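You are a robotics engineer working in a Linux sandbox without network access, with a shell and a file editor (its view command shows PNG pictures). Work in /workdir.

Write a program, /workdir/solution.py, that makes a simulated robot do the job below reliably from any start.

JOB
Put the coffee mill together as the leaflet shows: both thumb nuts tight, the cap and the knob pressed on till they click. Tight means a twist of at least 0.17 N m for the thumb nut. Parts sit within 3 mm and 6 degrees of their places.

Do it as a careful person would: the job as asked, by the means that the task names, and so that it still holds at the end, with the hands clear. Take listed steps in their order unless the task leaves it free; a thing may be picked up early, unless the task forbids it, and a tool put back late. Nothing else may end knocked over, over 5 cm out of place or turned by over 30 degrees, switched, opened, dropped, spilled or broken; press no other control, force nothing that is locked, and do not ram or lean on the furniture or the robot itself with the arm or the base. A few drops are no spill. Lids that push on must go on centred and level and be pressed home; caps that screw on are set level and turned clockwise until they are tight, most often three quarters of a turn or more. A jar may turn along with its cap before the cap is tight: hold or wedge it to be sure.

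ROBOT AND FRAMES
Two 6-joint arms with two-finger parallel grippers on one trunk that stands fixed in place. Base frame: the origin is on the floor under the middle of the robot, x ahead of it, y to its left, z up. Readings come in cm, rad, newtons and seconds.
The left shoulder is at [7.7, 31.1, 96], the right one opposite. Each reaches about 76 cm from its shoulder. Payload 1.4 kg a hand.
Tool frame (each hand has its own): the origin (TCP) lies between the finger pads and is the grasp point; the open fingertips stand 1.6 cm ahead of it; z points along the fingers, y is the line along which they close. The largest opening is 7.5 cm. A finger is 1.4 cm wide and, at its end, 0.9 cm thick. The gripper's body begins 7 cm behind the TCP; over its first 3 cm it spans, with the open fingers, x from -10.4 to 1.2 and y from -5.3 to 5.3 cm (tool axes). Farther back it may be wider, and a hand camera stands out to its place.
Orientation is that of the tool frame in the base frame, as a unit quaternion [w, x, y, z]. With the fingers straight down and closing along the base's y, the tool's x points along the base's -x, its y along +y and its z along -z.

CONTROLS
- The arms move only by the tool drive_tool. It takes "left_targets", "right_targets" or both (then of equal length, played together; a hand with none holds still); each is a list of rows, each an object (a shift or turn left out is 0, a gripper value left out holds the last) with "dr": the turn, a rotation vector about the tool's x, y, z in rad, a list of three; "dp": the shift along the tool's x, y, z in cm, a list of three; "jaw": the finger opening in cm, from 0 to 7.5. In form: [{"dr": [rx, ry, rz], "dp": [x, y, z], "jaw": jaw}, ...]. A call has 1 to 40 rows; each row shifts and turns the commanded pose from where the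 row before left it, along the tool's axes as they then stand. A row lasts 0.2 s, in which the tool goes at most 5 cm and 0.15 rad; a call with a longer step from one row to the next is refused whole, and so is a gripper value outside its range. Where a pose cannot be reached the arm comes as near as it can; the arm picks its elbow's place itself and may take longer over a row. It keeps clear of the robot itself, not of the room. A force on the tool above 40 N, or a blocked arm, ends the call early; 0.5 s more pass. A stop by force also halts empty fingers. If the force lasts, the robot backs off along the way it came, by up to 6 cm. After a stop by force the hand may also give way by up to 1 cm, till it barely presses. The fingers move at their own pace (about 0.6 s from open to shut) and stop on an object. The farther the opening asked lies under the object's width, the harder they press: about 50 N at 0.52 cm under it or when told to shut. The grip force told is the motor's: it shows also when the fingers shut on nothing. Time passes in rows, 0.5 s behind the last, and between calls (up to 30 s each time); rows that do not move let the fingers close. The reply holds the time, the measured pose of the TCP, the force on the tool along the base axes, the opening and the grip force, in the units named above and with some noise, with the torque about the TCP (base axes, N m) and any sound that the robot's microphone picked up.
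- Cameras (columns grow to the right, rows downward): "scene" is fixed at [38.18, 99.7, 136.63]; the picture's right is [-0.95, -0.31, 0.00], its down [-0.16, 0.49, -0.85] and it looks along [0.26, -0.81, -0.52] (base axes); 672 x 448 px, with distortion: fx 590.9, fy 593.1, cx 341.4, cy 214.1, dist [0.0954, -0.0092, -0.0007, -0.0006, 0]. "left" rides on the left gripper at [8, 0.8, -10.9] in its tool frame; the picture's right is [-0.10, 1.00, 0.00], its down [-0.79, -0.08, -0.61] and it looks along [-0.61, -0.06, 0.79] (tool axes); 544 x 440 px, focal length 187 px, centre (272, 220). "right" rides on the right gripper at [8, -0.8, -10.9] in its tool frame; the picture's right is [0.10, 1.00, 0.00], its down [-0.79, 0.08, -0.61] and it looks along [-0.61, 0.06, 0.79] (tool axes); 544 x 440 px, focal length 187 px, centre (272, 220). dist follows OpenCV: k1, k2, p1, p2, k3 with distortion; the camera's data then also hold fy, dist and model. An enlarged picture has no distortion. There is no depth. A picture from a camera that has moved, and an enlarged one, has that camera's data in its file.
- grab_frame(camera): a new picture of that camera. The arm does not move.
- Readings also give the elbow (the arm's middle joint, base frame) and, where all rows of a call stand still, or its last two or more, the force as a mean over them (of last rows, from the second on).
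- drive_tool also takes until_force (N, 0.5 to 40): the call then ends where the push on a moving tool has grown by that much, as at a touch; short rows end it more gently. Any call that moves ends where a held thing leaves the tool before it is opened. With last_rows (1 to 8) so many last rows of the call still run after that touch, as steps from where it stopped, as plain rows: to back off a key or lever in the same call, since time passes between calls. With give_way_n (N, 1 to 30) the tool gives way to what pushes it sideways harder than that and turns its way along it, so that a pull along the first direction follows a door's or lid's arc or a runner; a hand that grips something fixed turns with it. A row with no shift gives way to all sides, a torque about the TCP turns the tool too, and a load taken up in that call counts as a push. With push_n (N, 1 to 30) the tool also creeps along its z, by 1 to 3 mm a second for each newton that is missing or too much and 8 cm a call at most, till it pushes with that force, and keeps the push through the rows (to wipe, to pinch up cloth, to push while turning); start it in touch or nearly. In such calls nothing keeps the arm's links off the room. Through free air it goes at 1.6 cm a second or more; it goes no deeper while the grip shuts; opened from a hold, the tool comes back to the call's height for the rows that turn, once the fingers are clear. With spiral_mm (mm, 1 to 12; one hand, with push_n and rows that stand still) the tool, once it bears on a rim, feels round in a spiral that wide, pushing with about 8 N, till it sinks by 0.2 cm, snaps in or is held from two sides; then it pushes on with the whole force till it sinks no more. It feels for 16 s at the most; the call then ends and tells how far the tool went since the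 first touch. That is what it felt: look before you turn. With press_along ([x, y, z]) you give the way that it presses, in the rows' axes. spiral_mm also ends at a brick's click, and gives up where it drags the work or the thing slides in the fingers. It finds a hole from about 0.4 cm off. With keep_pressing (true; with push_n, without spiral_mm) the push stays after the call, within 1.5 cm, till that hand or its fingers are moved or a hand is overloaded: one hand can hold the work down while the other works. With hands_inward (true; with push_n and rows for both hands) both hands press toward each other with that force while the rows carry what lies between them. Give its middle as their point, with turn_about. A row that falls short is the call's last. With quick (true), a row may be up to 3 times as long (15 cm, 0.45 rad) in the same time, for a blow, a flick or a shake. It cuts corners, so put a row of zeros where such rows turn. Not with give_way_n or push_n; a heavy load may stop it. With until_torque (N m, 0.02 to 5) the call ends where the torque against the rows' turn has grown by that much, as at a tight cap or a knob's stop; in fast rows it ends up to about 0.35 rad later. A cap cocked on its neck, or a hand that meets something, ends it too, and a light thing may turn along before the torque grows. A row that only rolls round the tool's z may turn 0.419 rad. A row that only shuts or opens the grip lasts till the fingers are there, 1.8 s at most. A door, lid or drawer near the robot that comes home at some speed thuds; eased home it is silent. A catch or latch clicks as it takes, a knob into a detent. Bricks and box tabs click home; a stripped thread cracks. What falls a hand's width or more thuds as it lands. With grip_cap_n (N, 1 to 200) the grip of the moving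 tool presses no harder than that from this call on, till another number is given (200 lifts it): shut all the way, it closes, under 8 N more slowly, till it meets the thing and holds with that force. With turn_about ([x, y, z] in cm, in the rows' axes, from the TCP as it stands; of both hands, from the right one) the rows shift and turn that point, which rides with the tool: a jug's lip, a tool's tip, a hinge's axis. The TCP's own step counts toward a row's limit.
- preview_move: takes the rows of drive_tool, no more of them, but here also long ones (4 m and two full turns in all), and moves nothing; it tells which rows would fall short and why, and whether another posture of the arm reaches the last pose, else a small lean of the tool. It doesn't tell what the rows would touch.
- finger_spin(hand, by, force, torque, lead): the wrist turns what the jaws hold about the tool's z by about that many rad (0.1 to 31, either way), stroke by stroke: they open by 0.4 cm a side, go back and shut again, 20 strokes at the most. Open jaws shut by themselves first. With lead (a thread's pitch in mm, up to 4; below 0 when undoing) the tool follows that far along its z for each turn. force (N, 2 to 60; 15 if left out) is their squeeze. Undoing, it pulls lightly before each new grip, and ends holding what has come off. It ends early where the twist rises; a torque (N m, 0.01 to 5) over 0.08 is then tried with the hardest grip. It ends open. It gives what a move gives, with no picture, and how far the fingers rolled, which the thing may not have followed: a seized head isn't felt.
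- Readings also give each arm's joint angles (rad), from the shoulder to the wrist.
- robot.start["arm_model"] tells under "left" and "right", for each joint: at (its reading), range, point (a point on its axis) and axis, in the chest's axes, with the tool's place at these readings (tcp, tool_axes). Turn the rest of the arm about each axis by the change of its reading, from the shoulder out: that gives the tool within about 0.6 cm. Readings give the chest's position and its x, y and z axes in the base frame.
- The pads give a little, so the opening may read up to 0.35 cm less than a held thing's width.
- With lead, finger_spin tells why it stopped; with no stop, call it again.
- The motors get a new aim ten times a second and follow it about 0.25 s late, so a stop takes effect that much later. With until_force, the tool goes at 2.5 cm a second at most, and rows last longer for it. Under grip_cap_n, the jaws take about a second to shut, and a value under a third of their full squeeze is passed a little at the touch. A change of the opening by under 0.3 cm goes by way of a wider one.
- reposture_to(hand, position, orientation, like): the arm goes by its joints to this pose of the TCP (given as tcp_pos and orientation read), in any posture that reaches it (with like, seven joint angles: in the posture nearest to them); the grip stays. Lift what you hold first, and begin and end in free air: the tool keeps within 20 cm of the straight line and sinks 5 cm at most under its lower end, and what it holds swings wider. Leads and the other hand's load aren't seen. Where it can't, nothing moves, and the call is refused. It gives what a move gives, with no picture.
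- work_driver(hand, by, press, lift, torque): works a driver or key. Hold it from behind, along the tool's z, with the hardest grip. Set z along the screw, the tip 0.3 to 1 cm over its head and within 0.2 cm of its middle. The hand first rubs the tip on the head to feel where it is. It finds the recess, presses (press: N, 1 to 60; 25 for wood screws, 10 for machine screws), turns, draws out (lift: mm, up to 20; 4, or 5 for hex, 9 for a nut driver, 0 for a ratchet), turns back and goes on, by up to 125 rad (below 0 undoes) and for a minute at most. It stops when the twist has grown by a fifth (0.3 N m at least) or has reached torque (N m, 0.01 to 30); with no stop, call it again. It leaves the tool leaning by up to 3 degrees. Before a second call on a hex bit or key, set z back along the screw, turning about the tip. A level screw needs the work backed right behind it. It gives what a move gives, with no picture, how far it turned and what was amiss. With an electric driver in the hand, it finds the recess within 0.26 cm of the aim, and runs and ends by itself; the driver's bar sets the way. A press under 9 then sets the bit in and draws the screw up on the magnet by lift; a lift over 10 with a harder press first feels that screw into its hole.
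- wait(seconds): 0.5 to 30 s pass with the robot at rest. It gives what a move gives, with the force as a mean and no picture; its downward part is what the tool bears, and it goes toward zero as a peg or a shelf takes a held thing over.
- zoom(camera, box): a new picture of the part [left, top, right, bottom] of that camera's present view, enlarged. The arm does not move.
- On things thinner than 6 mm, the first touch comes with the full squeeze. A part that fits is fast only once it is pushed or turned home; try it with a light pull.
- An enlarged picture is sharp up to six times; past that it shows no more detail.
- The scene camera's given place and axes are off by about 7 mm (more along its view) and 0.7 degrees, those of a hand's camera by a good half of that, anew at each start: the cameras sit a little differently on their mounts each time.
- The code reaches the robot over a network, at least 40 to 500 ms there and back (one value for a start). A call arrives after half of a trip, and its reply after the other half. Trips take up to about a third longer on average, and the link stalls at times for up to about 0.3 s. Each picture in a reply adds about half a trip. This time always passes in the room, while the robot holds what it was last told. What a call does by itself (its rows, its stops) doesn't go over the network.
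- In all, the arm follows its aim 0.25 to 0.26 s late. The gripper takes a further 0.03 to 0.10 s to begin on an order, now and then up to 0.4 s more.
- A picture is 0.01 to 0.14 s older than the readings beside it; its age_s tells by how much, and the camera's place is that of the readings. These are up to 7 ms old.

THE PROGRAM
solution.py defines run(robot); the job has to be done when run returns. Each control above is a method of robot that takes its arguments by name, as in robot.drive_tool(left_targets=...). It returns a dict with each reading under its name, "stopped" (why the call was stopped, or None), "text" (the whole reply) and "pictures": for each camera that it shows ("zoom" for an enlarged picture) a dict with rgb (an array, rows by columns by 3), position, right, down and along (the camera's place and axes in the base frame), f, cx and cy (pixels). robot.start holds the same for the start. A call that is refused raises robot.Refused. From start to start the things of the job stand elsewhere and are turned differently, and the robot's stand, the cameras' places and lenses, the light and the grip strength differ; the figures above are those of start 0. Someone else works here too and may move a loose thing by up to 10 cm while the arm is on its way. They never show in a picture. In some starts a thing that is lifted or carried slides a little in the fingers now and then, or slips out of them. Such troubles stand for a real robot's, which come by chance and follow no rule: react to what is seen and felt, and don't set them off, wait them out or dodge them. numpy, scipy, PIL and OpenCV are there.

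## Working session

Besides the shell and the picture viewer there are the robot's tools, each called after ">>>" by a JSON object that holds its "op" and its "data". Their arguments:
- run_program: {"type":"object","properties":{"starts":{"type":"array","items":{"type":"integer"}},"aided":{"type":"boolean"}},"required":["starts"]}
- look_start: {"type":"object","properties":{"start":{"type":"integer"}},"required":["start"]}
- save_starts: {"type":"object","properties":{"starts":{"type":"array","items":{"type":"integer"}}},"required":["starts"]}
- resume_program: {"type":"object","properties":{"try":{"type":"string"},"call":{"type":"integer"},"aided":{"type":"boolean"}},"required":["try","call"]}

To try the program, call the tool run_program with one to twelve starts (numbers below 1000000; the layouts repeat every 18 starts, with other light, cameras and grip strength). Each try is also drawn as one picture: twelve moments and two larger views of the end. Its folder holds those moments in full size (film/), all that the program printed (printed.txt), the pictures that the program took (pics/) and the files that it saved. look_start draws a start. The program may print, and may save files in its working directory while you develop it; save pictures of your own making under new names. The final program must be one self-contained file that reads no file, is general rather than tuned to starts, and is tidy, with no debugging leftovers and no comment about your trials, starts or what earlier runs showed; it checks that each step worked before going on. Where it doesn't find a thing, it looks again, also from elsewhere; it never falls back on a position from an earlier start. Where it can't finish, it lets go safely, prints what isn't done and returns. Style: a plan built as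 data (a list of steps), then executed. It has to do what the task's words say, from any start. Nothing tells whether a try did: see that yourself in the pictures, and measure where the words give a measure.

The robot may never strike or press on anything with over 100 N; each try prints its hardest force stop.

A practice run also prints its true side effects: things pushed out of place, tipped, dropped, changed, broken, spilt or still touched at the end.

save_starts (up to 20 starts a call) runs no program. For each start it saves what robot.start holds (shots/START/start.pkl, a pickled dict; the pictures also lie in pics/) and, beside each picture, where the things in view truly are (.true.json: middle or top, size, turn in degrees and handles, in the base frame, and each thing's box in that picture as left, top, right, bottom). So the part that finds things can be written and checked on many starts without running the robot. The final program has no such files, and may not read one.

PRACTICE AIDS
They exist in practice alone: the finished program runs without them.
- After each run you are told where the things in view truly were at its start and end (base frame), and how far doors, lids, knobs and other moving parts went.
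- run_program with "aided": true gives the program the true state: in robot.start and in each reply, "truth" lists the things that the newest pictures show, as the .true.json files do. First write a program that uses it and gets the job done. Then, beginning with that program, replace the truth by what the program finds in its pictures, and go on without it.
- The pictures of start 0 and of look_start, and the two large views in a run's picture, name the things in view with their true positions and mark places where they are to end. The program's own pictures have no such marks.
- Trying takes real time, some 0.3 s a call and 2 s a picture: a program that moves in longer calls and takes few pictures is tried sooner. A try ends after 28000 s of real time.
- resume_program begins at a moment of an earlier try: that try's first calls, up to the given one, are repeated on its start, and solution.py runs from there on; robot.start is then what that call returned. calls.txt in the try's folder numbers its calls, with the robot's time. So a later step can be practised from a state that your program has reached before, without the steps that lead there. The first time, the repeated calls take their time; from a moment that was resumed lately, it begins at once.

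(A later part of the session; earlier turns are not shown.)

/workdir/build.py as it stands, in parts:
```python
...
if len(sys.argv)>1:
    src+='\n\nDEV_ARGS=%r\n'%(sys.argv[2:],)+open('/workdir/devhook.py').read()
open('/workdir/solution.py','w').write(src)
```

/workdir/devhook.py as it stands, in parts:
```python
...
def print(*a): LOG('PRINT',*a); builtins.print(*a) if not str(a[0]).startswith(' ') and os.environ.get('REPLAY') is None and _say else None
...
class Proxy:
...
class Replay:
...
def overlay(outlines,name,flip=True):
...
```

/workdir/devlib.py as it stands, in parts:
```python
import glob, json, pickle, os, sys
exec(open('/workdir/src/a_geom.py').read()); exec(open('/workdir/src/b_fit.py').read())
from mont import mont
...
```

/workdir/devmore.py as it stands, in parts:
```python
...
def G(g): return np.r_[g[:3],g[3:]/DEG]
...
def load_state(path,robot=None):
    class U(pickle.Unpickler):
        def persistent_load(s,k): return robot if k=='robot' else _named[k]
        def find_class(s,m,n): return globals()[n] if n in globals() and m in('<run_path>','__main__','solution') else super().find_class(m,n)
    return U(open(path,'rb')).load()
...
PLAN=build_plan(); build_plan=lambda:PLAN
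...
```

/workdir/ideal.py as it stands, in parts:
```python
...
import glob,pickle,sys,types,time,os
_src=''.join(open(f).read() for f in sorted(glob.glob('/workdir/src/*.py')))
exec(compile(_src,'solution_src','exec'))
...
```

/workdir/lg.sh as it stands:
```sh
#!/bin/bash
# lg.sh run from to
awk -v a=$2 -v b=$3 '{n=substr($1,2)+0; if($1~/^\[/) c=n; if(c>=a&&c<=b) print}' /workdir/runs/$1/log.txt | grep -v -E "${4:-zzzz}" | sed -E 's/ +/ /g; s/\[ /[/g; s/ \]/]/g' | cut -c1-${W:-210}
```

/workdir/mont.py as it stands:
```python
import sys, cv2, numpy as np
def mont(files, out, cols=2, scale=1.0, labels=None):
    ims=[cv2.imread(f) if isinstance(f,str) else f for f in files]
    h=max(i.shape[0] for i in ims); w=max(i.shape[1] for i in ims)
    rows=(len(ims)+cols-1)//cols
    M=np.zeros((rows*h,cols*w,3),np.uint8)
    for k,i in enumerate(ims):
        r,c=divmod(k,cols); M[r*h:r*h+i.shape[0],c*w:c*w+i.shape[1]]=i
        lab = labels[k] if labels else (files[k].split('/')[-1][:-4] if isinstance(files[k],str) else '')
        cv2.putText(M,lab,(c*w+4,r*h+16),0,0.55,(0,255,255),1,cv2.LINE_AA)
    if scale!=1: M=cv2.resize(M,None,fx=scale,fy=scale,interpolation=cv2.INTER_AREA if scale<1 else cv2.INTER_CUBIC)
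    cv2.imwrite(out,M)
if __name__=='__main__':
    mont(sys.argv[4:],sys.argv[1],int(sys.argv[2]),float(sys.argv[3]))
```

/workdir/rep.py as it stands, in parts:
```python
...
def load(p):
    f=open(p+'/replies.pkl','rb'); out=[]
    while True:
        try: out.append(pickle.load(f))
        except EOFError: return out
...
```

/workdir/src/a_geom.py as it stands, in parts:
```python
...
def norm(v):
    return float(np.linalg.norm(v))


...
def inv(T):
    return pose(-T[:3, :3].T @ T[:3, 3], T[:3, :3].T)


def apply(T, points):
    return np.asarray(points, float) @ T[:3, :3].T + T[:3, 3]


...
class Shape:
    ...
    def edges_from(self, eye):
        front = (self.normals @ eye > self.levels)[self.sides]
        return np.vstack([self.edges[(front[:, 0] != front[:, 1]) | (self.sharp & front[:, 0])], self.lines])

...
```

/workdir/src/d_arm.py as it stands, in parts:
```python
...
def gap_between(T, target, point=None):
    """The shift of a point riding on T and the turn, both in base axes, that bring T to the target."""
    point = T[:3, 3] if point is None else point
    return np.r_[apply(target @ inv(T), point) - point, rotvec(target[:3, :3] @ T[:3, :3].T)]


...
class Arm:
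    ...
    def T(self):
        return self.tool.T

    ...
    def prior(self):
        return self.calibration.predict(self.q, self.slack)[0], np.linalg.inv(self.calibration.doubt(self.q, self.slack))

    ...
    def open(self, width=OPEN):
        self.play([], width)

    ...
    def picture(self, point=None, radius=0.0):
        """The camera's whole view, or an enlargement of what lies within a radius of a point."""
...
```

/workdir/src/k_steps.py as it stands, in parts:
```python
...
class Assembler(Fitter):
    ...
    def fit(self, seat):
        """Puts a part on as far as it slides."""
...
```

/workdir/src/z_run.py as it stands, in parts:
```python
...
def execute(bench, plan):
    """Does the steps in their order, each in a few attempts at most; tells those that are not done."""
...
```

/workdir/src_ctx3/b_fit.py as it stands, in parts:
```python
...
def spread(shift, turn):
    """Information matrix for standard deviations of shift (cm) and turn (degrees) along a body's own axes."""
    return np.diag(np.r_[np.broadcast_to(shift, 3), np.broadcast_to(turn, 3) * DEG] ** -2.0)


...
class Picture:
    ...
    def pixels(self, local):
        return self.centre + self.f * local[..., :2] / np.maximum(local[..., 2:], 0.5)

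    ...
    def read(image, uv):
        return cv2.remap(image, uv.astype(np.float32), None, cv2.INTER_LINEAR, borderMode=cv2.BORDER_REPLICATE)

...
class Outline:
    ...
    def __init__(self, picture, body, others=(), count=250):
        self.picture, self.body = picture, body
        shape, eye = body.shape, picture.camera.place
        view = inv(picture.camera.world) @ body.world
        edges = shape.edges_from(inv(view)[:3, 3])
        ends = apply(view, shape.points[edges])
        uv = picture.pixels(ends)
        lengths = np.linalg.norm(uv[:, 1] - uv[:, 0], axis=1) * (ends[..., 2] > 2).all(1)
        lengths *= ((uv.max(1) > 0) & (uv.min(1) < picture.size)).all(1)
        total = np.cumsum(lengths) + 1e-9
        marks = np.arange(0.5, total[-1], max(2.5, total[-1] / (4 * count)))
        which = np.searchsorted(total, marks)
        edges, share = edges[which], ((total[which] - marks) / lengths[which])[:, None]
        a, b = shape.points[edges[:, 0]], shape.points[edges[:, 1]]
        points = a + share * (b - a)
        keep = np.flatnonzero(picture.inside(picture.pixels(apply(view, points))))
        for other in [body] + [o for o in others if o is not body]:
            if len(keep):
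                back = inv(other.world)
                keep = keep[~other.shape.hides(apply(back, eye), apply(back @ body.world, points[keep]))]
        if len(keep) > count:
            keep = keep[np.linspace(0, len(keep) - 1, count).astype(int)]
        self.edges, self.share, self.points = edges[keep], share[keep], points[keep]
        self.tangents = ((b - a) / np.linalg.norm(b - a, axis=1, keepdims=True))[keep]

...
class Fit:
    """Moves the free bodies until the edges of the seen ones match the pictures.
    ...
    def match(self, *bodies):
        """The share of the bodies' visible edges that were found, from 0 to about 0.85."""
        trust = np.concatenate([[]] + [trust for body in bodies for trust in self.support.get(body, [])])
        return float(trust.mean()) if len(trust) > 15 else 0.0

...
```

View /workdir/v/a.png

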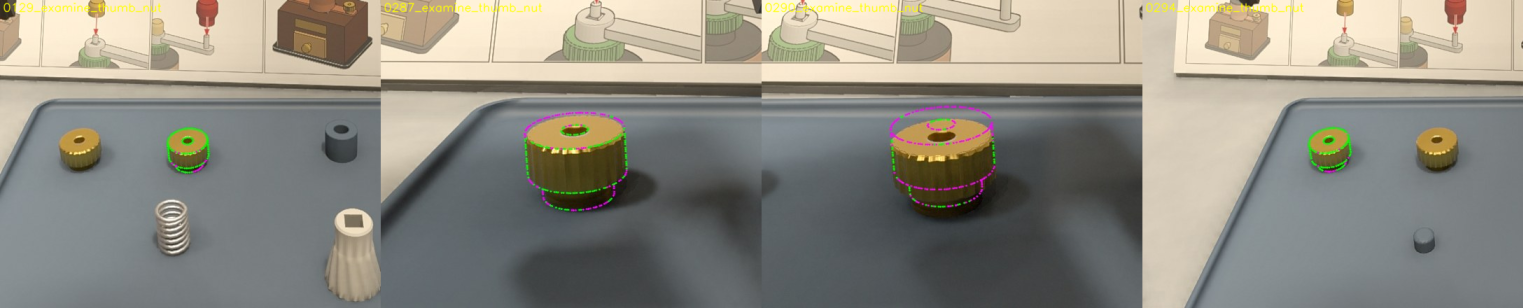

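```bash
cd /workdir && cat > rp.py <<'E'
# offline helper: load dev build + a state, replay from that state.  exec(open('rp.py').read()); b=resume('021_start0',284)
import os,sys,builtins,subprocess,glob
os.makedirs('/tmp/w',exist_ok=True); os.chdir('/tmp/w'); os.environ['REPLAY']=''
_s=''.join(open(f).read() for f in sorted(glob.glob('/workdir/src/*.py')))+"\n\nDEV_ARGS=['quick']*('QUICK' in os.environ)\n"+open('/workdir/devhook.py').read()
exec(compile(_s,'sol','exec')); print=builtins.print
def resume(run,call):
    r=Replay(f'/workdir/runs/{run}/replies.pkl')
    for _ in range(call): pickle.load(r.f)
    _calls[0]=call
    return load_state(f'/workdir/runs/{run}/st/{call}.pkl',Proxy(r))
class Stop(Exception): pass
def until(b,cls,name,call):
    """runs the plan till cls.name is entered at or after a call number; gives its args"""
    f=getattr(cls,name)
    def g(*a,**k):
        if _calls[0]>=call: raise Stop(a)
        return f(*a,**k)
    setattr(cls,name,g); global save_state; save_state=lambda *a:None
    try: execute(b,PLAN[b.dev_step:])
    except Stop as e: return e.args[0]
    finally: setattr(cls,name,f)
def show(fit,name):
    overlay(fit.outlines,name); f=sorted(glob.glob(f'ov/*_{name}.jpg'),key=os.path.getmtime)[-1]; os.replace(f,f'/workdir/v/{name}.jpg')
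E
cat > t10.py <<'E'
exec(open('/workdir/rp.py').read())
b=resume('021_start0',287)
_,arm=until(b,Bench,'orient',288)
print(arm.T[:3,3], np.sqrt(np.diag(np.linalg.inv(arm.prior()[1]))))
pic=arm.picture(); prior=arm.prior()
f=Fit([(pic,m) for m in [b.mill]+b.trays],{arm.tool:prior},b.screens,.6); show(f,'a'); print(G(gap_between(prior[0],arm.T)),np.sqrt(np.diag(f.covariance)))
nut=[p for p in b.parts if p.name=='thumb nut'][0]; z=arm.picture(nut.place,1); print(nut.place)
T0=nut.T
f=Fit([(z,nut)],{nut:(nut.T,spread([.6,.6,.4],[.1,.1,.01]))},b.screens,.6); print(nut.place,f.match(nut),np.sqrt(np.diag(f.covariance)))
E
OMP_NUM_THREADS=1 python t10.py; python mont.py v/a.png 1 2 v/a.jpg
```

```text
[63.71 37.87 81.15] [0.11 0.14 0.13 0.   0.   0.  ]
[-0.03  0.04 -0.19 -0.26  0.11  0.1 ] [0.07 0.13 0.12 0.   0.   0.  ]
[67.58 38.82 74.5 ]
[66.85 38.82 74.58] 0.22787760827252201 [0.08 0.01 0.03 0.   0.   0.  ]
```

View /workdir/v/a.png

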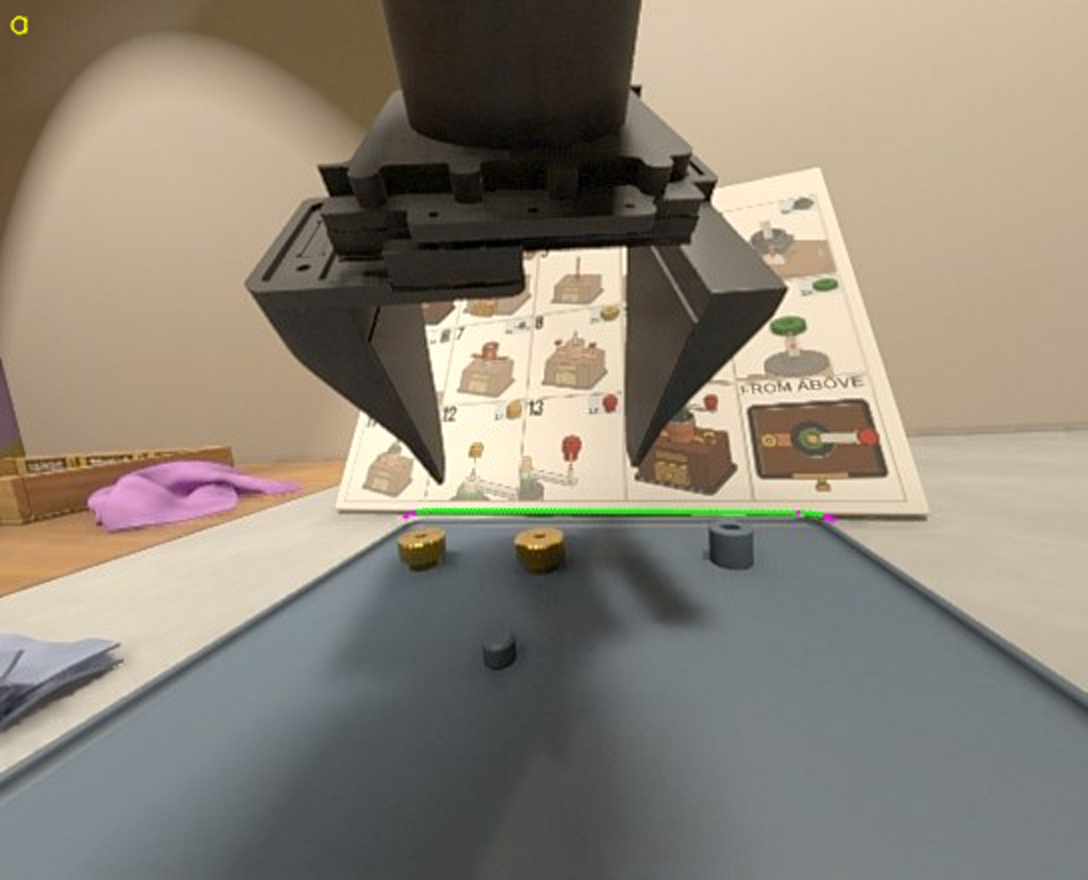

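```bash
cd /workdir && cat > ed.py <<'E'
def sub(p,a,b,n=1):
    p='/workdir/src/'+p; s=open(p).read(); assert s.count(a)>=1,(p,a); open(p,'w').write(s.replace(a,b) if n==0 else s.replace(a,b,n))
def cut(p,a,b,new):
    p='/workdir/src/'+p; s=open(p).read(); i=s.index(a); j=s.index(b,i) if b else len(s); open(p,'w').write(s[:i]+new+s[j:])
E
python - <<'E'
from ed import *
cut('b_fit.py','        edges = shape.edges_from(inv(view)','        keep = np.flatnonzero','''        ends = shape.points[shape.edges_from(inv(view)[:3, 3])]
        depths = apply(view, ends)[..., 2:]
        ends = ends + (ends[:, ::-1] - ends) * np.clip((4 - depths) / (np.abs(depths[:, ::-1] - depths) + 1e-9), 0, 1)
        uv = picture.pixels(apply(view, ends))
        lengths = np.linalg.norm(uv[:, 1] - uv[:, 0], axis=1) * (depths > 4).any(1)[:, 0]
        lengths *= ((uv.max(1) > 0) & (uv.min(1) < picture.size)).all(1)
        total = np.cumsum(lengths) + 1e-9
        marks = np.arange(0.5, total[-1], max(2.5, total[-1] / (4 * count)))
        which = np.searchsorted(total, marks)
        a, b = ends[which, 0], ends[which, 1]
        points = a + ((total[which] - marks) / lengths[which])[:, None] * (b - a)
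''')
sub('b_fit.py','self.edges, self.share, self.points = edges[keep], share[keep], points[keep]','self.points = points[keep]')
E
OMP_NUM_THREADS=1 python t10.py; W=190 ./lg.sh 021_start5 50 90 "learn|route|play" | head -20; python mont.py v/a.png 2 0.8 v/a.jpg $(ls runs/021_start5/ov/*check*)
```

```text
[63.71 37.87 81.15] [0.11 0.14 0.13 0.   0.   0.  ]
[-0.11  0.1   0.18  0.01 -0.09 -0.17] [0.06 0.06 0.07 0.   0.   0.  ]
[67.58 38.82 74.5 ]
[67.35 39.03 74.53] 0.7115649703656952 [0.05 0.01 0.02 0.   0.   0.  ]
[51 94s] sight {'grounds cup': [0.67, 0.69, 0.58], 'mill': [0.77, 0.59, 0.74]} inhand [0. 0.01 -0.12 0.48 -0.15 -90.11] part [-0.08 -14.84 1.32 0.15 0.48 0.27] guide [0. 0. 0. 0. 0. 0.]
[55 100s] settle True 4 [-0.1 0.04 -0.03 -0.12 0.2 0.08]
[57 104s] feed 4.55 [-2.9 2.1 0.7]
[61 105s] sight {'grounds cup': [0.65, 0.69, 0.6], 'mill': [0.8, 0.62, 0.74]} inhand [-0. -0.01 -0.13 -0.13 0.37 -90.36] part [-0.06 -14.55 1.54 -0.37 -0.13 -0.09] guide [0. 0. 0. 0. 0. 0.]
[62 108s] settle True 1 [0.2 -0.05 -0.02 0.51 -0.02 0.34]
[65 113s] feed 3.96 [-0.1 1.4 -2.]
[69 114s] sight {'grounds cup': [0.65, 0.69, 0.58], 'mill': [0.77, 0.56, 0.79]} inhand [0.01 -0.01 -0.14 -0.68 -0.04 -90.37] part [-0.1 -14.43 1.37 0.05 -0.68 0.25] guide [0. 0. 0. 0. 0. 0.]
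[72 122s] feed 3.79 [-1.5 2.2 -2.7]
[76 123s] sight {'grounds cup': [0.65, 0.69, 0.6], 'mill': [0.81, 0.65, 0.79]} inhand [-0. -0. -0.13 -0.31 -0.19 -90.31] part [0. -14.32 1.49 0.19 -0.31 0.04] guide [0. 0. 0. 0. 0. 0.]
[78 129s] feed 3.96 [-1.4 0.7 -1.8]
[82 130s] sight {'grounds cup': [0.66, 0.68, 0.59], 'mill': [0.77, 0.64, 0.79]} inhand [0.01 -0.01 -0.14 -0.21 0.13 -90.3] part [0.09 -14.38 1.51 -0.13 -0.21 0.2] guide [0. 0. 0. 0. 0. 0.]
[88 140s] feed -0.01 [-5.3 2.1 -0.4]
```

View /workdir/v/a.png

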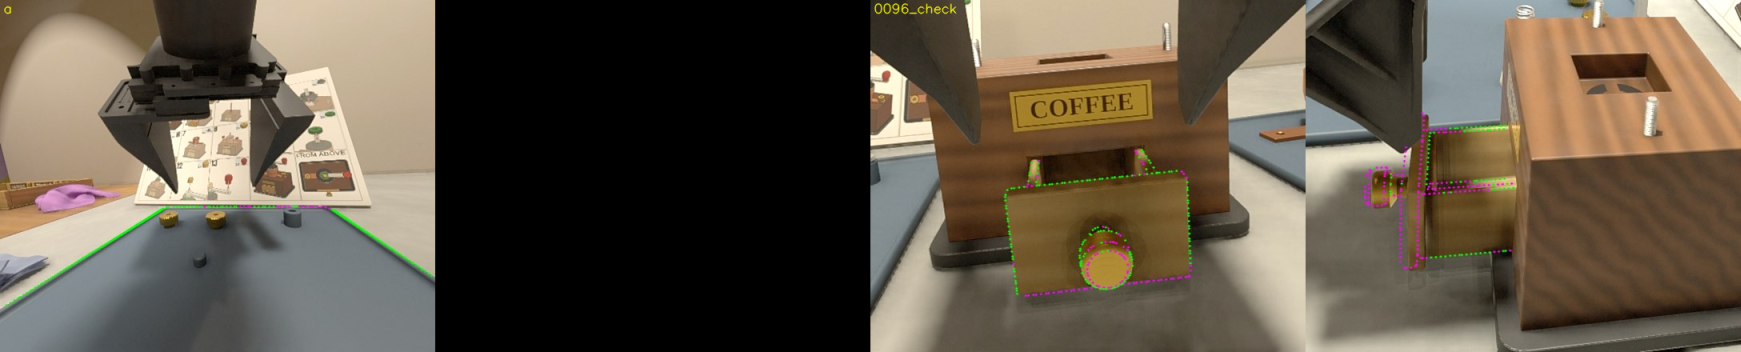

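```bash
cd /workdir && W=150 ./lg.sh 021_start5 55 96 "learn|route|sight" | sed -E 's/sag \[[^]]*\]//' | head -50
```

```text
[55 100s] play left 1 at [39.54 12.5 79.61] lag [-0.22 0.49 -0.16 -0.54 -0.21 -0.27]  F [0.9 -0.7 -0.6] jaw 5.73
[55 100s] settle True 4 [-0.1 0.04 -0.03 -0.12 0.2 0.08]
[56 101s] play left 4 at [39.92 12.57 79.26] lag [-0.81 1.16 -1.04 -1.26 -0.6 -0.88]  F [-8.9 0.6 7.4] jaw 5.73
[57 104s] play left 9 at [39.79 12.41 79.52] lag [0.01 0.5 -1.55 -3.07 0.6 0.04]  F [-2.9 2.1 0.7] jaw 5.73
[57 104s] feed 4.55 [-2.9 2.1 0.7]
[58 105s] play left 2 at [39.34 12.45 79.77] lag [0.26 -0.65 0.64 -0.39 0.43 0.21]  F [1.5 0.6 -2.] jaw 5.73
[62 108s] play left 1 at [39.26 12.65 79.63] lag [0.27 -0.42 0.26 -0.21 -0.25 -0.42]  F [1.3 -1.5 -1.4] jaw 5.73
[62 108s] settle True 1 [0.2 -0.05 -0.02 0.51 -0.02 0.34]
[63 109s] play left 4 at [40.09 12.47 79.47] lag [-0.37 0.94 -1.06 0.33 -0.06 -0.39]  F [-3.1 1.2 1.] jaw 5.73
[64 111s] play left 4 at [40.23 12.5 79.47] lag [-0.79 1.88 -1.53 -1.48 -0.14 -0.43]  F [-9.6 3. 7.] jaw 5.73
[65 113s] play left 9 at [40.38 12.33 79.55] lag [0.09 0.09 -1.35 -2.38 0.5 0.6]  F [-0.1 1.4 -2.] jaw 5.73
[65 113s] feed 3.96 [-0.1 1.4 -2.]
[66 114s] play left 2 at [39.48 12.63 79.48] lag [0.13 -0.73 0.33 0.38 0.16 0.15]  F [0.2 -0.3 -1.7] jaw 5.73
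[70 118s] play left 4 at [40.27 12.47 79.52] lag [-0.58 0.85 -0.96 0.02 -0.72 -0.36]  F [-5.7 2.8 4.4] jaw 5.73
[71 119s] play left 4 at [40.4 12.49 79.59] lag [-0.89 1.85 -1.3 -2.41 -0.58 -0.75]  F [-9.9 3.3 8.5] jaw 5.73
[72 122s] play left 9 at [40.54 12.25 79.64] lag [-0.02 0. -1.12 -2.72 0.22 0.38]  F [-1.5 2.2 -2.7] jaw 5.73
[72 122s] feed 3.79 [-1.5 2.2 -2.7]
[73 123s] play left 2 at [39.62 12.43 79.69] lag [-0.04 -0.59 0.5 0.1 0.15 0.09]  F [1.3 -0.7 -1.3] jaw 5.73
[77 126s] play left 4 at [40.2 12.47 79.43] lag [-0.72 1.32 -1.3 -0.32 -0.69 -0.59]  F [-7.1 2.9 5.7] jaw 5.73
[78 129s] play left 9 at [40.41 12.35 79.58] lag [0.08 0.21 -1.25 -2.63 0.18 0.36]  F [-1.4 0.7 -1.8] jaw 5.73
[78 129s] feed 3.96 [-1.4 0.7 -1.8]
[79 130s] play left 2 at [39.57 12.51 79.58] lag [0.15 -0.52 0.37 0.4 0.28 0.11]  F [0.9 0.4 -1.] jaw 5.73
[83 133s] play left 4 at [40.67 12.43 79.55] lag [-0.27 0.6 -0.53 0.21 -0.21 -0.31]  F [-1.3 0. 0.] jaw 5.73
[84 134s] play left 4 at [41.74 12.31 79.56] lag [-0.25 0.66 -0.59 0.23 -0.2 -0.28]  F [-1.4 0.2 -0.5] jaw 5.73
[85 136s] play left 4 at [42.8 12.17 79.6] lag [-0.25 0.72 -0.45 -0.1 -0.26 -0.34]  F [-0.9 0.3 -1.1] jaw 5.73
[86 138s] play left 4 at [43.84 12.02 79.63] lag [-0.28 0.84 -0.72 -0.33 -0.24 -0.32]  F [-1.6 1.9 -0.1] jaw 5.73
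[87 139s] play left 2 at [44.18 12. 79.62] lag [-0.21 0.7 -0.64 -0.31 -0.23 -0.37]  F [-1. 0. 0.] jaw 5.73
[88 140s] play left 2 at [44.36 12.01 79.71] lag [-0.35 0.36 -1.3 -2.88 0.27 -0.16]  F [-5.3 2.1 -0.4] jaw 5.73
[88 140s] feed -0.01 [-5.3 2.1 -0.4]
[89 141s] play left 1 at [44.31 12.02 79.69] lag [-0.02 0.03 -0.03 -0.1 0.12 -0.]  F [0.7 0.8 -1.7] jaw 5.73
[90 142s] play left 1 at [44.29 12. 79.69] lag [-0.06 -0.17 -0.18 -0.55 0.24 0.]  F [-0.4 -0.4 -0.5] jaw 6.9
[91 144s] play left 3 at [42.95 12.2 80.62] lag [0.06 -0.65 0.11 0.49 0.23 0.2]  F [0.8 0. -0.8] jaw 6.9
[92 145s] play left 2 at [41.12 12.41 83.4] lag [0.21 -0.58 0.14 0.93 0.51 0.43]  F [0.9 0. -1.3] jaw 6.9
[93 146s] play left 0 at [40.9 12.59 83.28] lag [0.15 -0.54 0.18 0.1 0.19 0.21]  F [1.4 -0.4 -0.9] jaw 7.49
[96 146s] CHECK grounds cup None 0.43 [0.07 -10.12 1.35 -0.34 -0.43 -0.26]
[96 146s] PRINT fit grounds cup: the grounds cup is not to be seen in its place
[96 146s] STATE grounds cup 96
[96 146s] === STEP fit grounds cup
```

```bash
cd /workdir && grep -E "CHECK|STEP|PRINT" runs/021_start6/log.txt | sed -E 's/ +/ /g' | cut -c1-150 | head -16; n=$(grep "STEP fit coil" runs/021_start6/log.txt | head -1 | sed -E 's/\[([0-9]+).*/\1/'); W=260 ./lg.sh 021_start6 $n $((n+45)) "learn|route|play|examine" 
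```

```text
[30 46s] === STEP fit grounds cup
[33 68s] PRINT fit grounds cup: the grounds cup is not where it was
[33 68s] === STEP fit grounds cup
[76 121s] CHECK grounds cup 4.38 0.45 [ 0.04 -9.88 1.26 0.16 -1.07 0.55]
[76 121s] === STEP push_home grounds cup
[90 136s] CHECK grounds cup 0.08 0.7 [ 0.04 -5.58 1.38 -0.06 0.23 0.23]
[90 136s] === STEP fit spindle
[136 187s] CHECK spindle 0.02 0.76 [-0.03 0.06 6.12 0.08 -0.03 88.51]
[136 187s] === STEP fit cone burr
[185 244s] CHECK cone burr 0.04 0.78 [ 0.01 -0.05 8.3 0.28 0.04 89.08]
[185 244s] === STEP fit ring burr
[218 281s] CHECK ring burr 0.04 0.75 [-0.01 0. 7.94 0.37 -0. 90.72]
[218 281s] === STEP fit coil spring
[283 355s] PRINT fit coil spring: the coil spring does not go in
[283 355s] === STEP fit coil spring
[325 398s] PRINT fit coil spring: the coil spring does not go in
[218 281s] CHECK ring burr 0.04 0.75 [-0.01 0. 7.94 0.37 -0. 90.72]
[218 281s] STATE coil spring 218
[218 281s] === STEP fit coil spring
[218 281s] pick coil spring left score 1.65 tilt 40 heads [15. -25.12]
[223 292s] settle True 0 [-0.13 0.12 -0.08 0.02 0.09 0.27]
[226 295s] inspect 0.6749292804008893 inhand [-0.26 -0. 0.18 11.92 -2.16 -0.09]
[229 301s] inspect 0.6383271428391178 inhand [0.07 -0.02 -0.13 1.62 -0.12 0.2]
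[232 301s] sight {'cone burr': [0.64], 'spindle': [0.68, 0.7, 0.76], 'coil spring': [0.69, 0.56, 0.45], 'mill': [0.74]} inhand [-0.14 0. 0.05 -0.35 -2.05 0.34] part [-0.3 -0.15 21.37 2.04 -0.39 89.13] guide [-0.06 -0.06 6.12 0.22 -0.15 -0.84]
[235 305s] settle True 3 [-0.07 0.11 0. 0.16 0.17 0.19]
[239 306s] sight {'cone burr': [0.75], 'spindle': [0.77, 0.66, 0.76], 'coil spring': [0.68, 0.57, 0.5], 'mill': [0.72]} inhand [-0.1 0. 0.05 -0.13 -1.04 0.3] part [0.15 -0.17 20.42 1.04 -0.16 88.56] guide [-0.08 -0.06 6.13 0.42 -0.08 -0.86]
[240 308s] settle True 1 [-0.01 -0.02 0.12 -0.24 0.38 -0.32]
[241 309s] settle False 1 [0.05 0.04 -0.23 -0.48 -0.19 -0.4]
[244 314s] feed 6.16 [1. 0.5 2.]
[248 315s] sight {'cone burr': [0.71, 0.68], 'spindle': [0.81, 0.83, 0.84], 'coil spring': [0.62, 0.54, 0.53], 'mill': [0.75, 0.8]} inhand [-0.01 0.01 0.03 -0.74 -0.73 0.35] part [-0.08 -0.25 18.22 0.71 -0.76 88.97] guide [-0.09 -0. 6.14 0.38 -0.69 -4.73]
[250 320s] feed 5.94 [1.8 -0.7 1.8]
[254 321s] sight {'cone burr': [0.65, 0.81], 'spindle': [0.82, 0.84, 0.82], 'coil spring': [0.6, 0.52, 0.52], 'mill': [0.71, 0.83]} inhand [0.01 -0.01 0.03 -1.14 1.31 0.14] part [-0.28 -0.3 18.12 -1.34 -1.1 88.68] guide [-0.05 -0. 6.16 -0.97 -1.08 -4.6]
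[258 330s] feed 5.56 [1.3 0.7 3.4]
[262 331s] sight {'cone burr': [0.63, 0.78], 'spindle': [0.79, 0.81, 0.81], 'coil spring': [0.59, 0.55, 0.45], 'mill': [0.75, 0.84]} inhand [-0.05 -0.01 0.04 1.47 0.56 0.33] part [-0.28 -0.52 17.6 -0.53 1.48 89.1] guide [-0.06 0.02 6.14 -0.94 -2.22 -4.27]
```

```bash
cd /workdir && W=150 ./lg.sh 021_start6 240 252 "learn|route|sight" | sed -E 's/sag \[[^]]*\]//' | head -50; python mont.py v/a.png 1 1.0 runs/021_start6/ov/0248_sight.jpg runs/021_start6/ov/0262_sight.jpg
```

```text
[240 308s] play left 1 at [55.23 6.74 95.97] lag [-0.07 0.94 -0.36 0.05 0.32 0.33]  F [0.7 0. -0.4] jaw 1.54
[240 308s] settle True 1 [-0.01 -0.02 0.12 -0.24 0.38 -0.32]
[241 309s] play left 1 at [55.19 6.68 95.33] lag [-0.14 1.2 -0.5 0.2 0.19 0.21]  F [-0.1 0.7 1.2] jaw 1.54
[241 309s] settle False 1 [0.05 0.04 -0.23 -0.48 -0.19 -0.4]
[242 310s] play left 4 at [55.1 6.62 94.03] lag [-0.29 1.07 -0.16 0.05 -0.4 -0.33]  F [-1.1 -0.6 0.4] jaw 1.54
[243 312s] play left 4 at [55.49 6.56 93.88] lag [-0.24 1.81 0.4 0.49 -0.45 0.08]  F [-0.6 0.2 3.7] jaw 1.54
[244 314s] play left 9 at [55.28 6.86 93.75] lag [0.11 0.23 0.84 2.43 0.13 0.35]  F [1. 0.5 2.] jaw 1.54
[244 314s] feed 6.16 [1. 0.5 2.]
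[245 315s] play left 2 at [55.14 7.12 94.11] lag [0.06 -0.85 -0.95 0.29 -0.39 0.29]  F [0.8 -0.1 -0.1] jaw 1.54
[249 318s] play left 4 at [55.36 6.85 93.63] lag [-0.04 1.64 0.33 0.26 -0.25 -0.15]  F [-0.7 0.8 2.2] jaw 1.54
[250 320s] play left 9 at [55.19 6.94 93.57] lag [0.15 0.17 1.08 2.1 0.27 0.36]  F [1.8 -0.7 1.8] jaw 1.54
[250 320s] feed 5.94 [1.8 -0.7 1.8]
[251 321s] play left 2 at [54.99 6.87 94.] lag [-0.13 -1.01 -0.56 0.18 -0.37 0.18]  F [0.6 -0.1 -0.8] jaw 1.54
```

View /workdir/v/a.png

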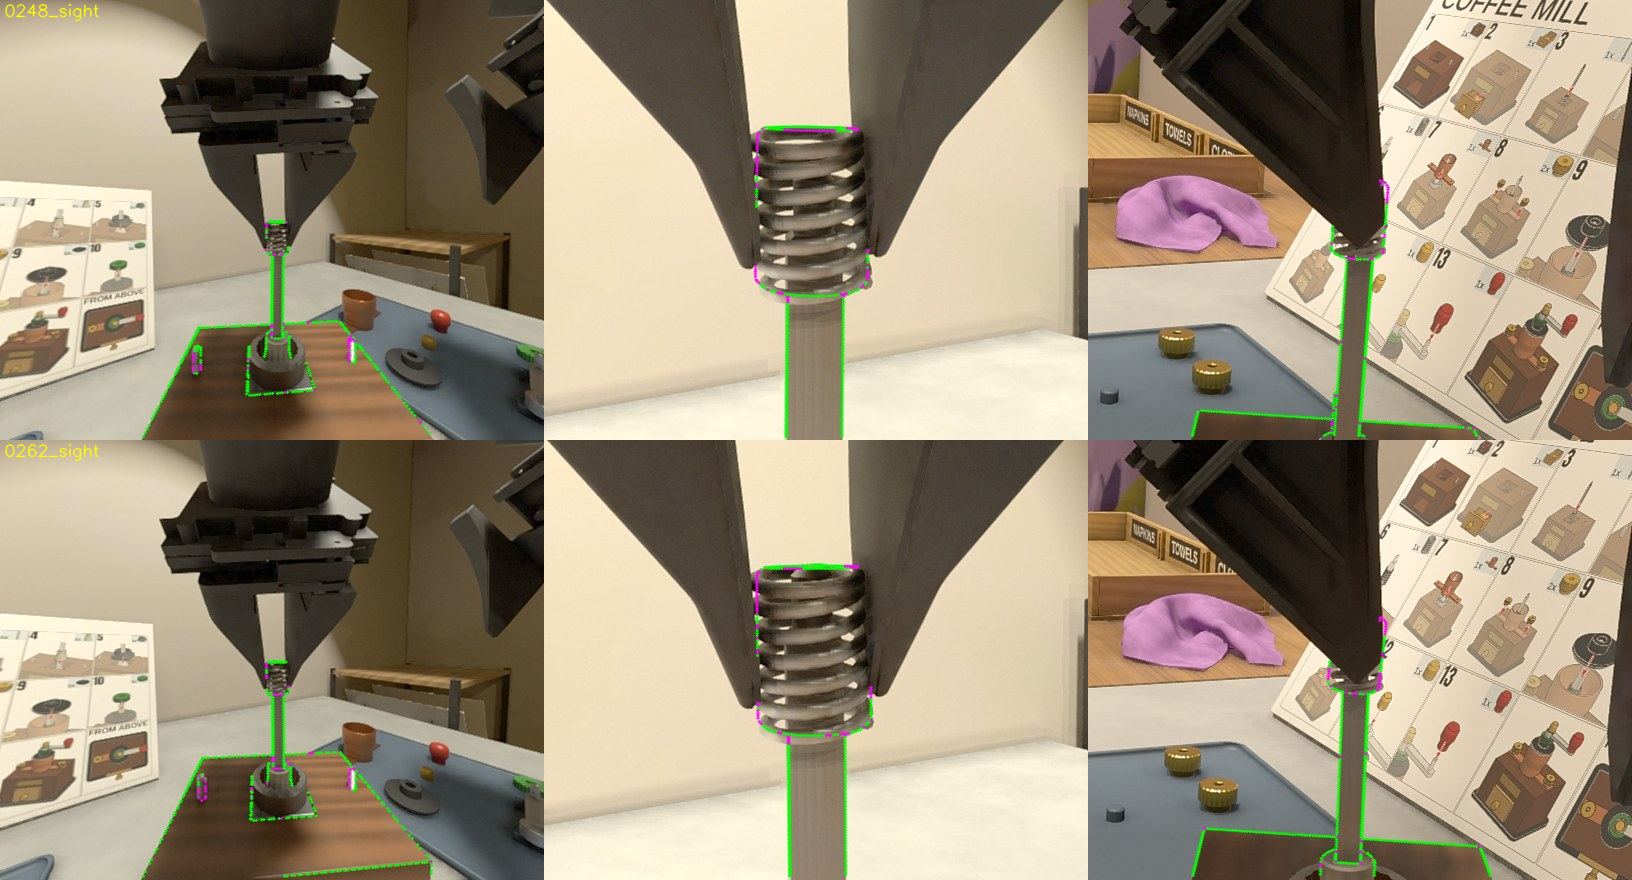

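```bash
cd /workdir && for r in 10 12; do grep -B7 "did not get hold" runs/021_start$r/log.txt | sed -E 's/sag \[[^]]*\]//; s/ +/ /g' | cut -c1-150; done; grep -E "CHECK|PRINT" runs/021_start12/log.txt runs/021_start15/log.txt runs/021_start10/log.txt -h | sed -E 's/ +/ /g' | cut -c1-110;  python mont.py v/a.png 2 0.75 $(ls runs/021_start10/ov/*check* | tail -1) $(ls runs/021_start15/ov/*check* | tail -1) $(ls runs/021_start12/ov/*check* | sed -n '2p;$p')
```

```text
[34 67s] play left 4 at [41.51 46.41 78.44] lag [ 0.37 0.42 -0.48 -0.41 0.57 0.23] F [-2. -0.2 1. ] jaw 7.5
[34 67s] settle True 0 [ 0. 0. 0.06 0.29 -0.06 -0.05]
[35 69s] play left 0 at [41.74 46.57 78.6 ] lag [ 0.3 0.45 -0.11 -0.43 0.37 0.25] F [-1. -0.2 0.9] jaw 6.16
[36 70s] play left 0 at [41.78 46.58 78.62] lag [ 0.29 0.46 -0.12 -0.31 0.38 0.24] F [-0.1 -1.4 1.3] jaw 7.46
[37 72s] play left 3 at [40.56 46.59 79.65] lag [-0.28 -0.61 0.19 0.74 -0.64 -0.57] F [ 0.4 0.1 -0.4] jaw 7.46
[38 73s] play left 2 at [38.7 46.66 82.4 ] lag [-0.19 -0.68 0.31 0.73 -0.33 -0.22] F [ 0.2 0. -0.6] jaw 7.46
[39 73s] play left 0 at [38.69 46.66 82.4 ] lag [-0.19 -0.68 0.32 0.71 -0.34 -0.23] F [1. 0.8 0.5] jaw 7.46
[39 73s] PRINT fit grounds cup: the fingers did not get hold of the grounds cup
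[34 72s] play left 4 at [42.44 50.1 78.43] lag [ 0.4 0.45 -0.44 -0.4 0.28 0.28] F [-1. -1.4 0.7] jaw 7.48
[34 72s] settle True 0 [ 0.01 -0.13 0.03 0.06 -0.1 -0.27]
[35 74s] play left 0 at [42.46 50.1 78.45] lag [ 0.42 0.48 -0.43 -0.39 0.38 0.29] F [-1.6 -0.7 -0.7] jaw 6.88
[36 75s] play left 0 at [42.52 50.12 78.47] lag [ 0.4 0.42 -0.41 -0.21 0.39 0.29] F [-0.1 -0.2 0.7] jaw 7.5
[37 76s] play left 3 at [41.45 50.17 79.46] lag [-0.37 -0.8 0.31 1.09 -0.75 -0.49] F [ 1. 0.6 -0.3] jaw 7.5
[38 78s] play left 2 at [39.7 50.18 82.25] lag [-0.27 -0.73 0.52 0.69 -0.33 -0.4 ] F [ 0.7 0.5 -0.7] jaw 7.5
[39 78s] play left 0 at [39.62 50.16 82.2 ] lag [-0.2 -0.71 0.42 0.63 -0.28 -0.4 ] F [ 0.6 0.3 -1.2] jaw 7.5
[39 78s] PRINT fit grounds cup: the fingers did not get hold of the grounds cup
[39 78s] PRINT fit grounds cup: the fingers did not get hold of the grounds cup
[78 122s] CHECK grounds cup 4.31 0.68 [ 0.12 -9.81 1.31 0.03 -1.56 0.18]
[92 139s] CHECK grounds cup 0.25 0.17 [ 0.08 -5.75 1.45 0.05 0.3 0.41]
[92 139s] PRINT push_home grounds cup: the grounds cup is 0.3 cm short of its place
[102 150s] CHECK grounds cup 0.26 0.2 [ 0.15 -5.76 1.43 -0.01 0.22 0.5 ]
[102 150s] PRINT push_home grounds cup: the grounds cup is 0.3 cm short of its place
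[111 158s] CHECK grounds cup 0.24 0.19 [ 0.12 -5.74 1.38 0.09 0.38 0.57]
[145 200s] CHECK spindle 0.1 0.76 [ 0.06 -0.04 6.2 -0.03 0.18 90.19]
[188 257s] CHECK cone burr 0.01 0.8 [-0.02 0.07 8.3 0.55 -0.15 0.98]
[243 324s] CHECK ring burr 0.07 0.65 [-0.06 -0.05 7.97 1.4 -0.25 0.48]
[288 377s] CHECK coil spring 0.05 0.68 [ 0.1 -0.05 11.9 0.72 -0.32 60.41]
[335 437s] CHECK hopper 0.06 0.72 [ 0.01 0.1 9.51 -0.04 -0.13 -0.08]
[369 488s] CHECK thumb nut 0.68 0.57 [-6.07 0. 10.53 -0.63 -1.05 15.23]
[412 553s] CHECK thumb nut 0.7 0.67 [ 6.1 -0.12 10.55 -0.61 0.2 0.41]
[454 614s] CHECK hopper cover 0.03 0.48 [-0.15 -0.07 14.53 -0.05 -1.96 60.97]
[491 674s] CHECK setting ring 0.1 0.7 [-0.04 0.13 16.65 -0.43 0.91 76.1 ]
[534 733s] CHECK crank 0.02 0.38 [ 0.05 0.27 17.7 2.6 -0.22 -0.61]
[568 789s] PRINT press_on spindle cap: the left arm stopped: stopped in row 2 (left hand): the arm was blocked
[578 800s] PRINT press_on spindle cap: the left arm stopped: stopped in row 2 (left hand): the arm was blocked
[588 810s] PRINT press_on spindle cap: the left arm stopped: stopped in row 2 (left hand): the arm was blocked
[598 820s] PRINT press_on spindle cap: the left arm stopped: stopped in row 2 (left hand): the arm was blocked
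[608 830s] PRINT press_on spindle cap: the left arm stopped: stopped in row 2 (left hand): the arm was blocked
[615 845s] PRINT Not done: press_on spindle cap, press_on crank knob
[67 126s] CHECK grounds cup 4.5 0.47 [ -0.03 -10. 1.28 -0.03 -0.97 -0.28]
[80 145s] CHECK grounds cup 0.18 0.12 [ 0.02 -5.68 1.39 -0.02 0.93 0.27]
[117 198s] CHECK spindle 0.1 0.76 [-0. -0.03 6.2 0.03 -0.02 89.84]
[160 262s] CHECK cone burr 0.07 0.76 [ 0.03 0. 8.35 0.64 -0.17 0.07]
[199 326s] CHECK ring burr -0.0 0.75 [ 0.01 0.03 7.9 -0.2 -0.01 90.3 ]
[242 394s] CHECK coil spring 0.05 0.63 [ 0.03 -0.01 11.94 0.55 0.35 45.57]
[245 402s] PRINT fit hopper: the hopper is not where it was
[295 485s] CHECK hopper 0.09 0.68 [ 0.07 -0.03 9.54 -0.09 -0.13 -0.3 ]
[330 542s] CHECK thumb nut 0.68 0.59 [-6.01 0.03 10.53 -1.85 -0.18 14.91]
[363 599s] CHECK thumb nut 0.61 0.64 [ 5.97 0.11 10.46 0.26 -0.18 105.85]
[405 672s] CHECK hopper cover 0.01 0.67 [ 0.13 -0.03 14.46 0.04 0.23 116.4 ]
[437 724s] CHECK setting ring 0.04 0.59 [ 0.16 0.13 16.55 1.38 0.73 117.74]
[513 840s] CHECK crank None 0.27 [-0.22 0.06 17.65 -1.31 0.4 3.57]
[513 840s] PRINT fit crank: the crank is not to be seen in its place
[553 986s] PRINT fit crank: the crank is nowhere to be seen
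[593 1136s] PRINT fit crank: the crank is nowhere to be seen
[634 1283s] PRINT fit crank: the crank is nowhere to be seen
[674 1422s] PRINT fit crank: the crank is nowhere to be seen
[676 1440s] PRINT Not done: fit crank, press_on spindle cap, press_on crank knob
[39 73s] PRINT fit grounds cup: the fingers did not get hold of the grounds cup
[76 112s] CHECK grounds cup 4.15 0.53 [-0.04 -9.65 1.23 0.24 -1.61 0.36]
[89 127s] CHECK grounds cup 0.13 0.65 [ 0.03 -5.63 1.39 -0.05 0.54 0.31]
[126 166s] CHECK spindle 0.0 0.77 [-0.02 0.02 6.1 0.07 0.06 90.19]
[169 218s] CHECK cone burr 0.08 0.77 [-0.01 -0.06 8.35 0.11 0.29 -0.05]
[207 264s] CHECK ring burr 0.05 0.76 [ 0.07 0. 7.95 -0.26 -0.2 -0.03]
[265 334s] CHECK coil spring 0.07 0.62 [-0.07 -0.1 11.96 -1.53 -0.83 61.56]
[303 380s] CHECK hopper 0.08 0.71 [-0.08 -0.01 9.53 -0.07 -0.19 -0.16]
[362 448s] CHECK thumb nut 0.68 0.55 [-6.05 0.04 10.53 -0.67 -2.41 31.25]
[406 512s] CHECK thumb nut 0.67 0.7 [ 6.05 0. 10.52 -0.03 0.59 15.67]
[449 571s] CHECK hopper cover None 0.44 [-0.13 -0.07 14.68 -0.48 -1.36 61.35]
[449 571s] PRINT fit hopper cover: the hopper cover is not to be seen in its place
[486 629s] PRINT fit hopper cover: the hopper cover is nowhere to be seen
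[522 684s] PRINT fit hopper cover: the hopper cover is nowhere to be seen
[558 737s] PRINT fit hopper cover: the hopper cover is nowhere to be seen
[594 790s] PRINT fit hopper cover: the hopper cover is nowhere to be seen
[596 799s] PRINT Not done: fit hopper cover, fit setting ring, fit crank, press_on spindle cap, press_on crank
```

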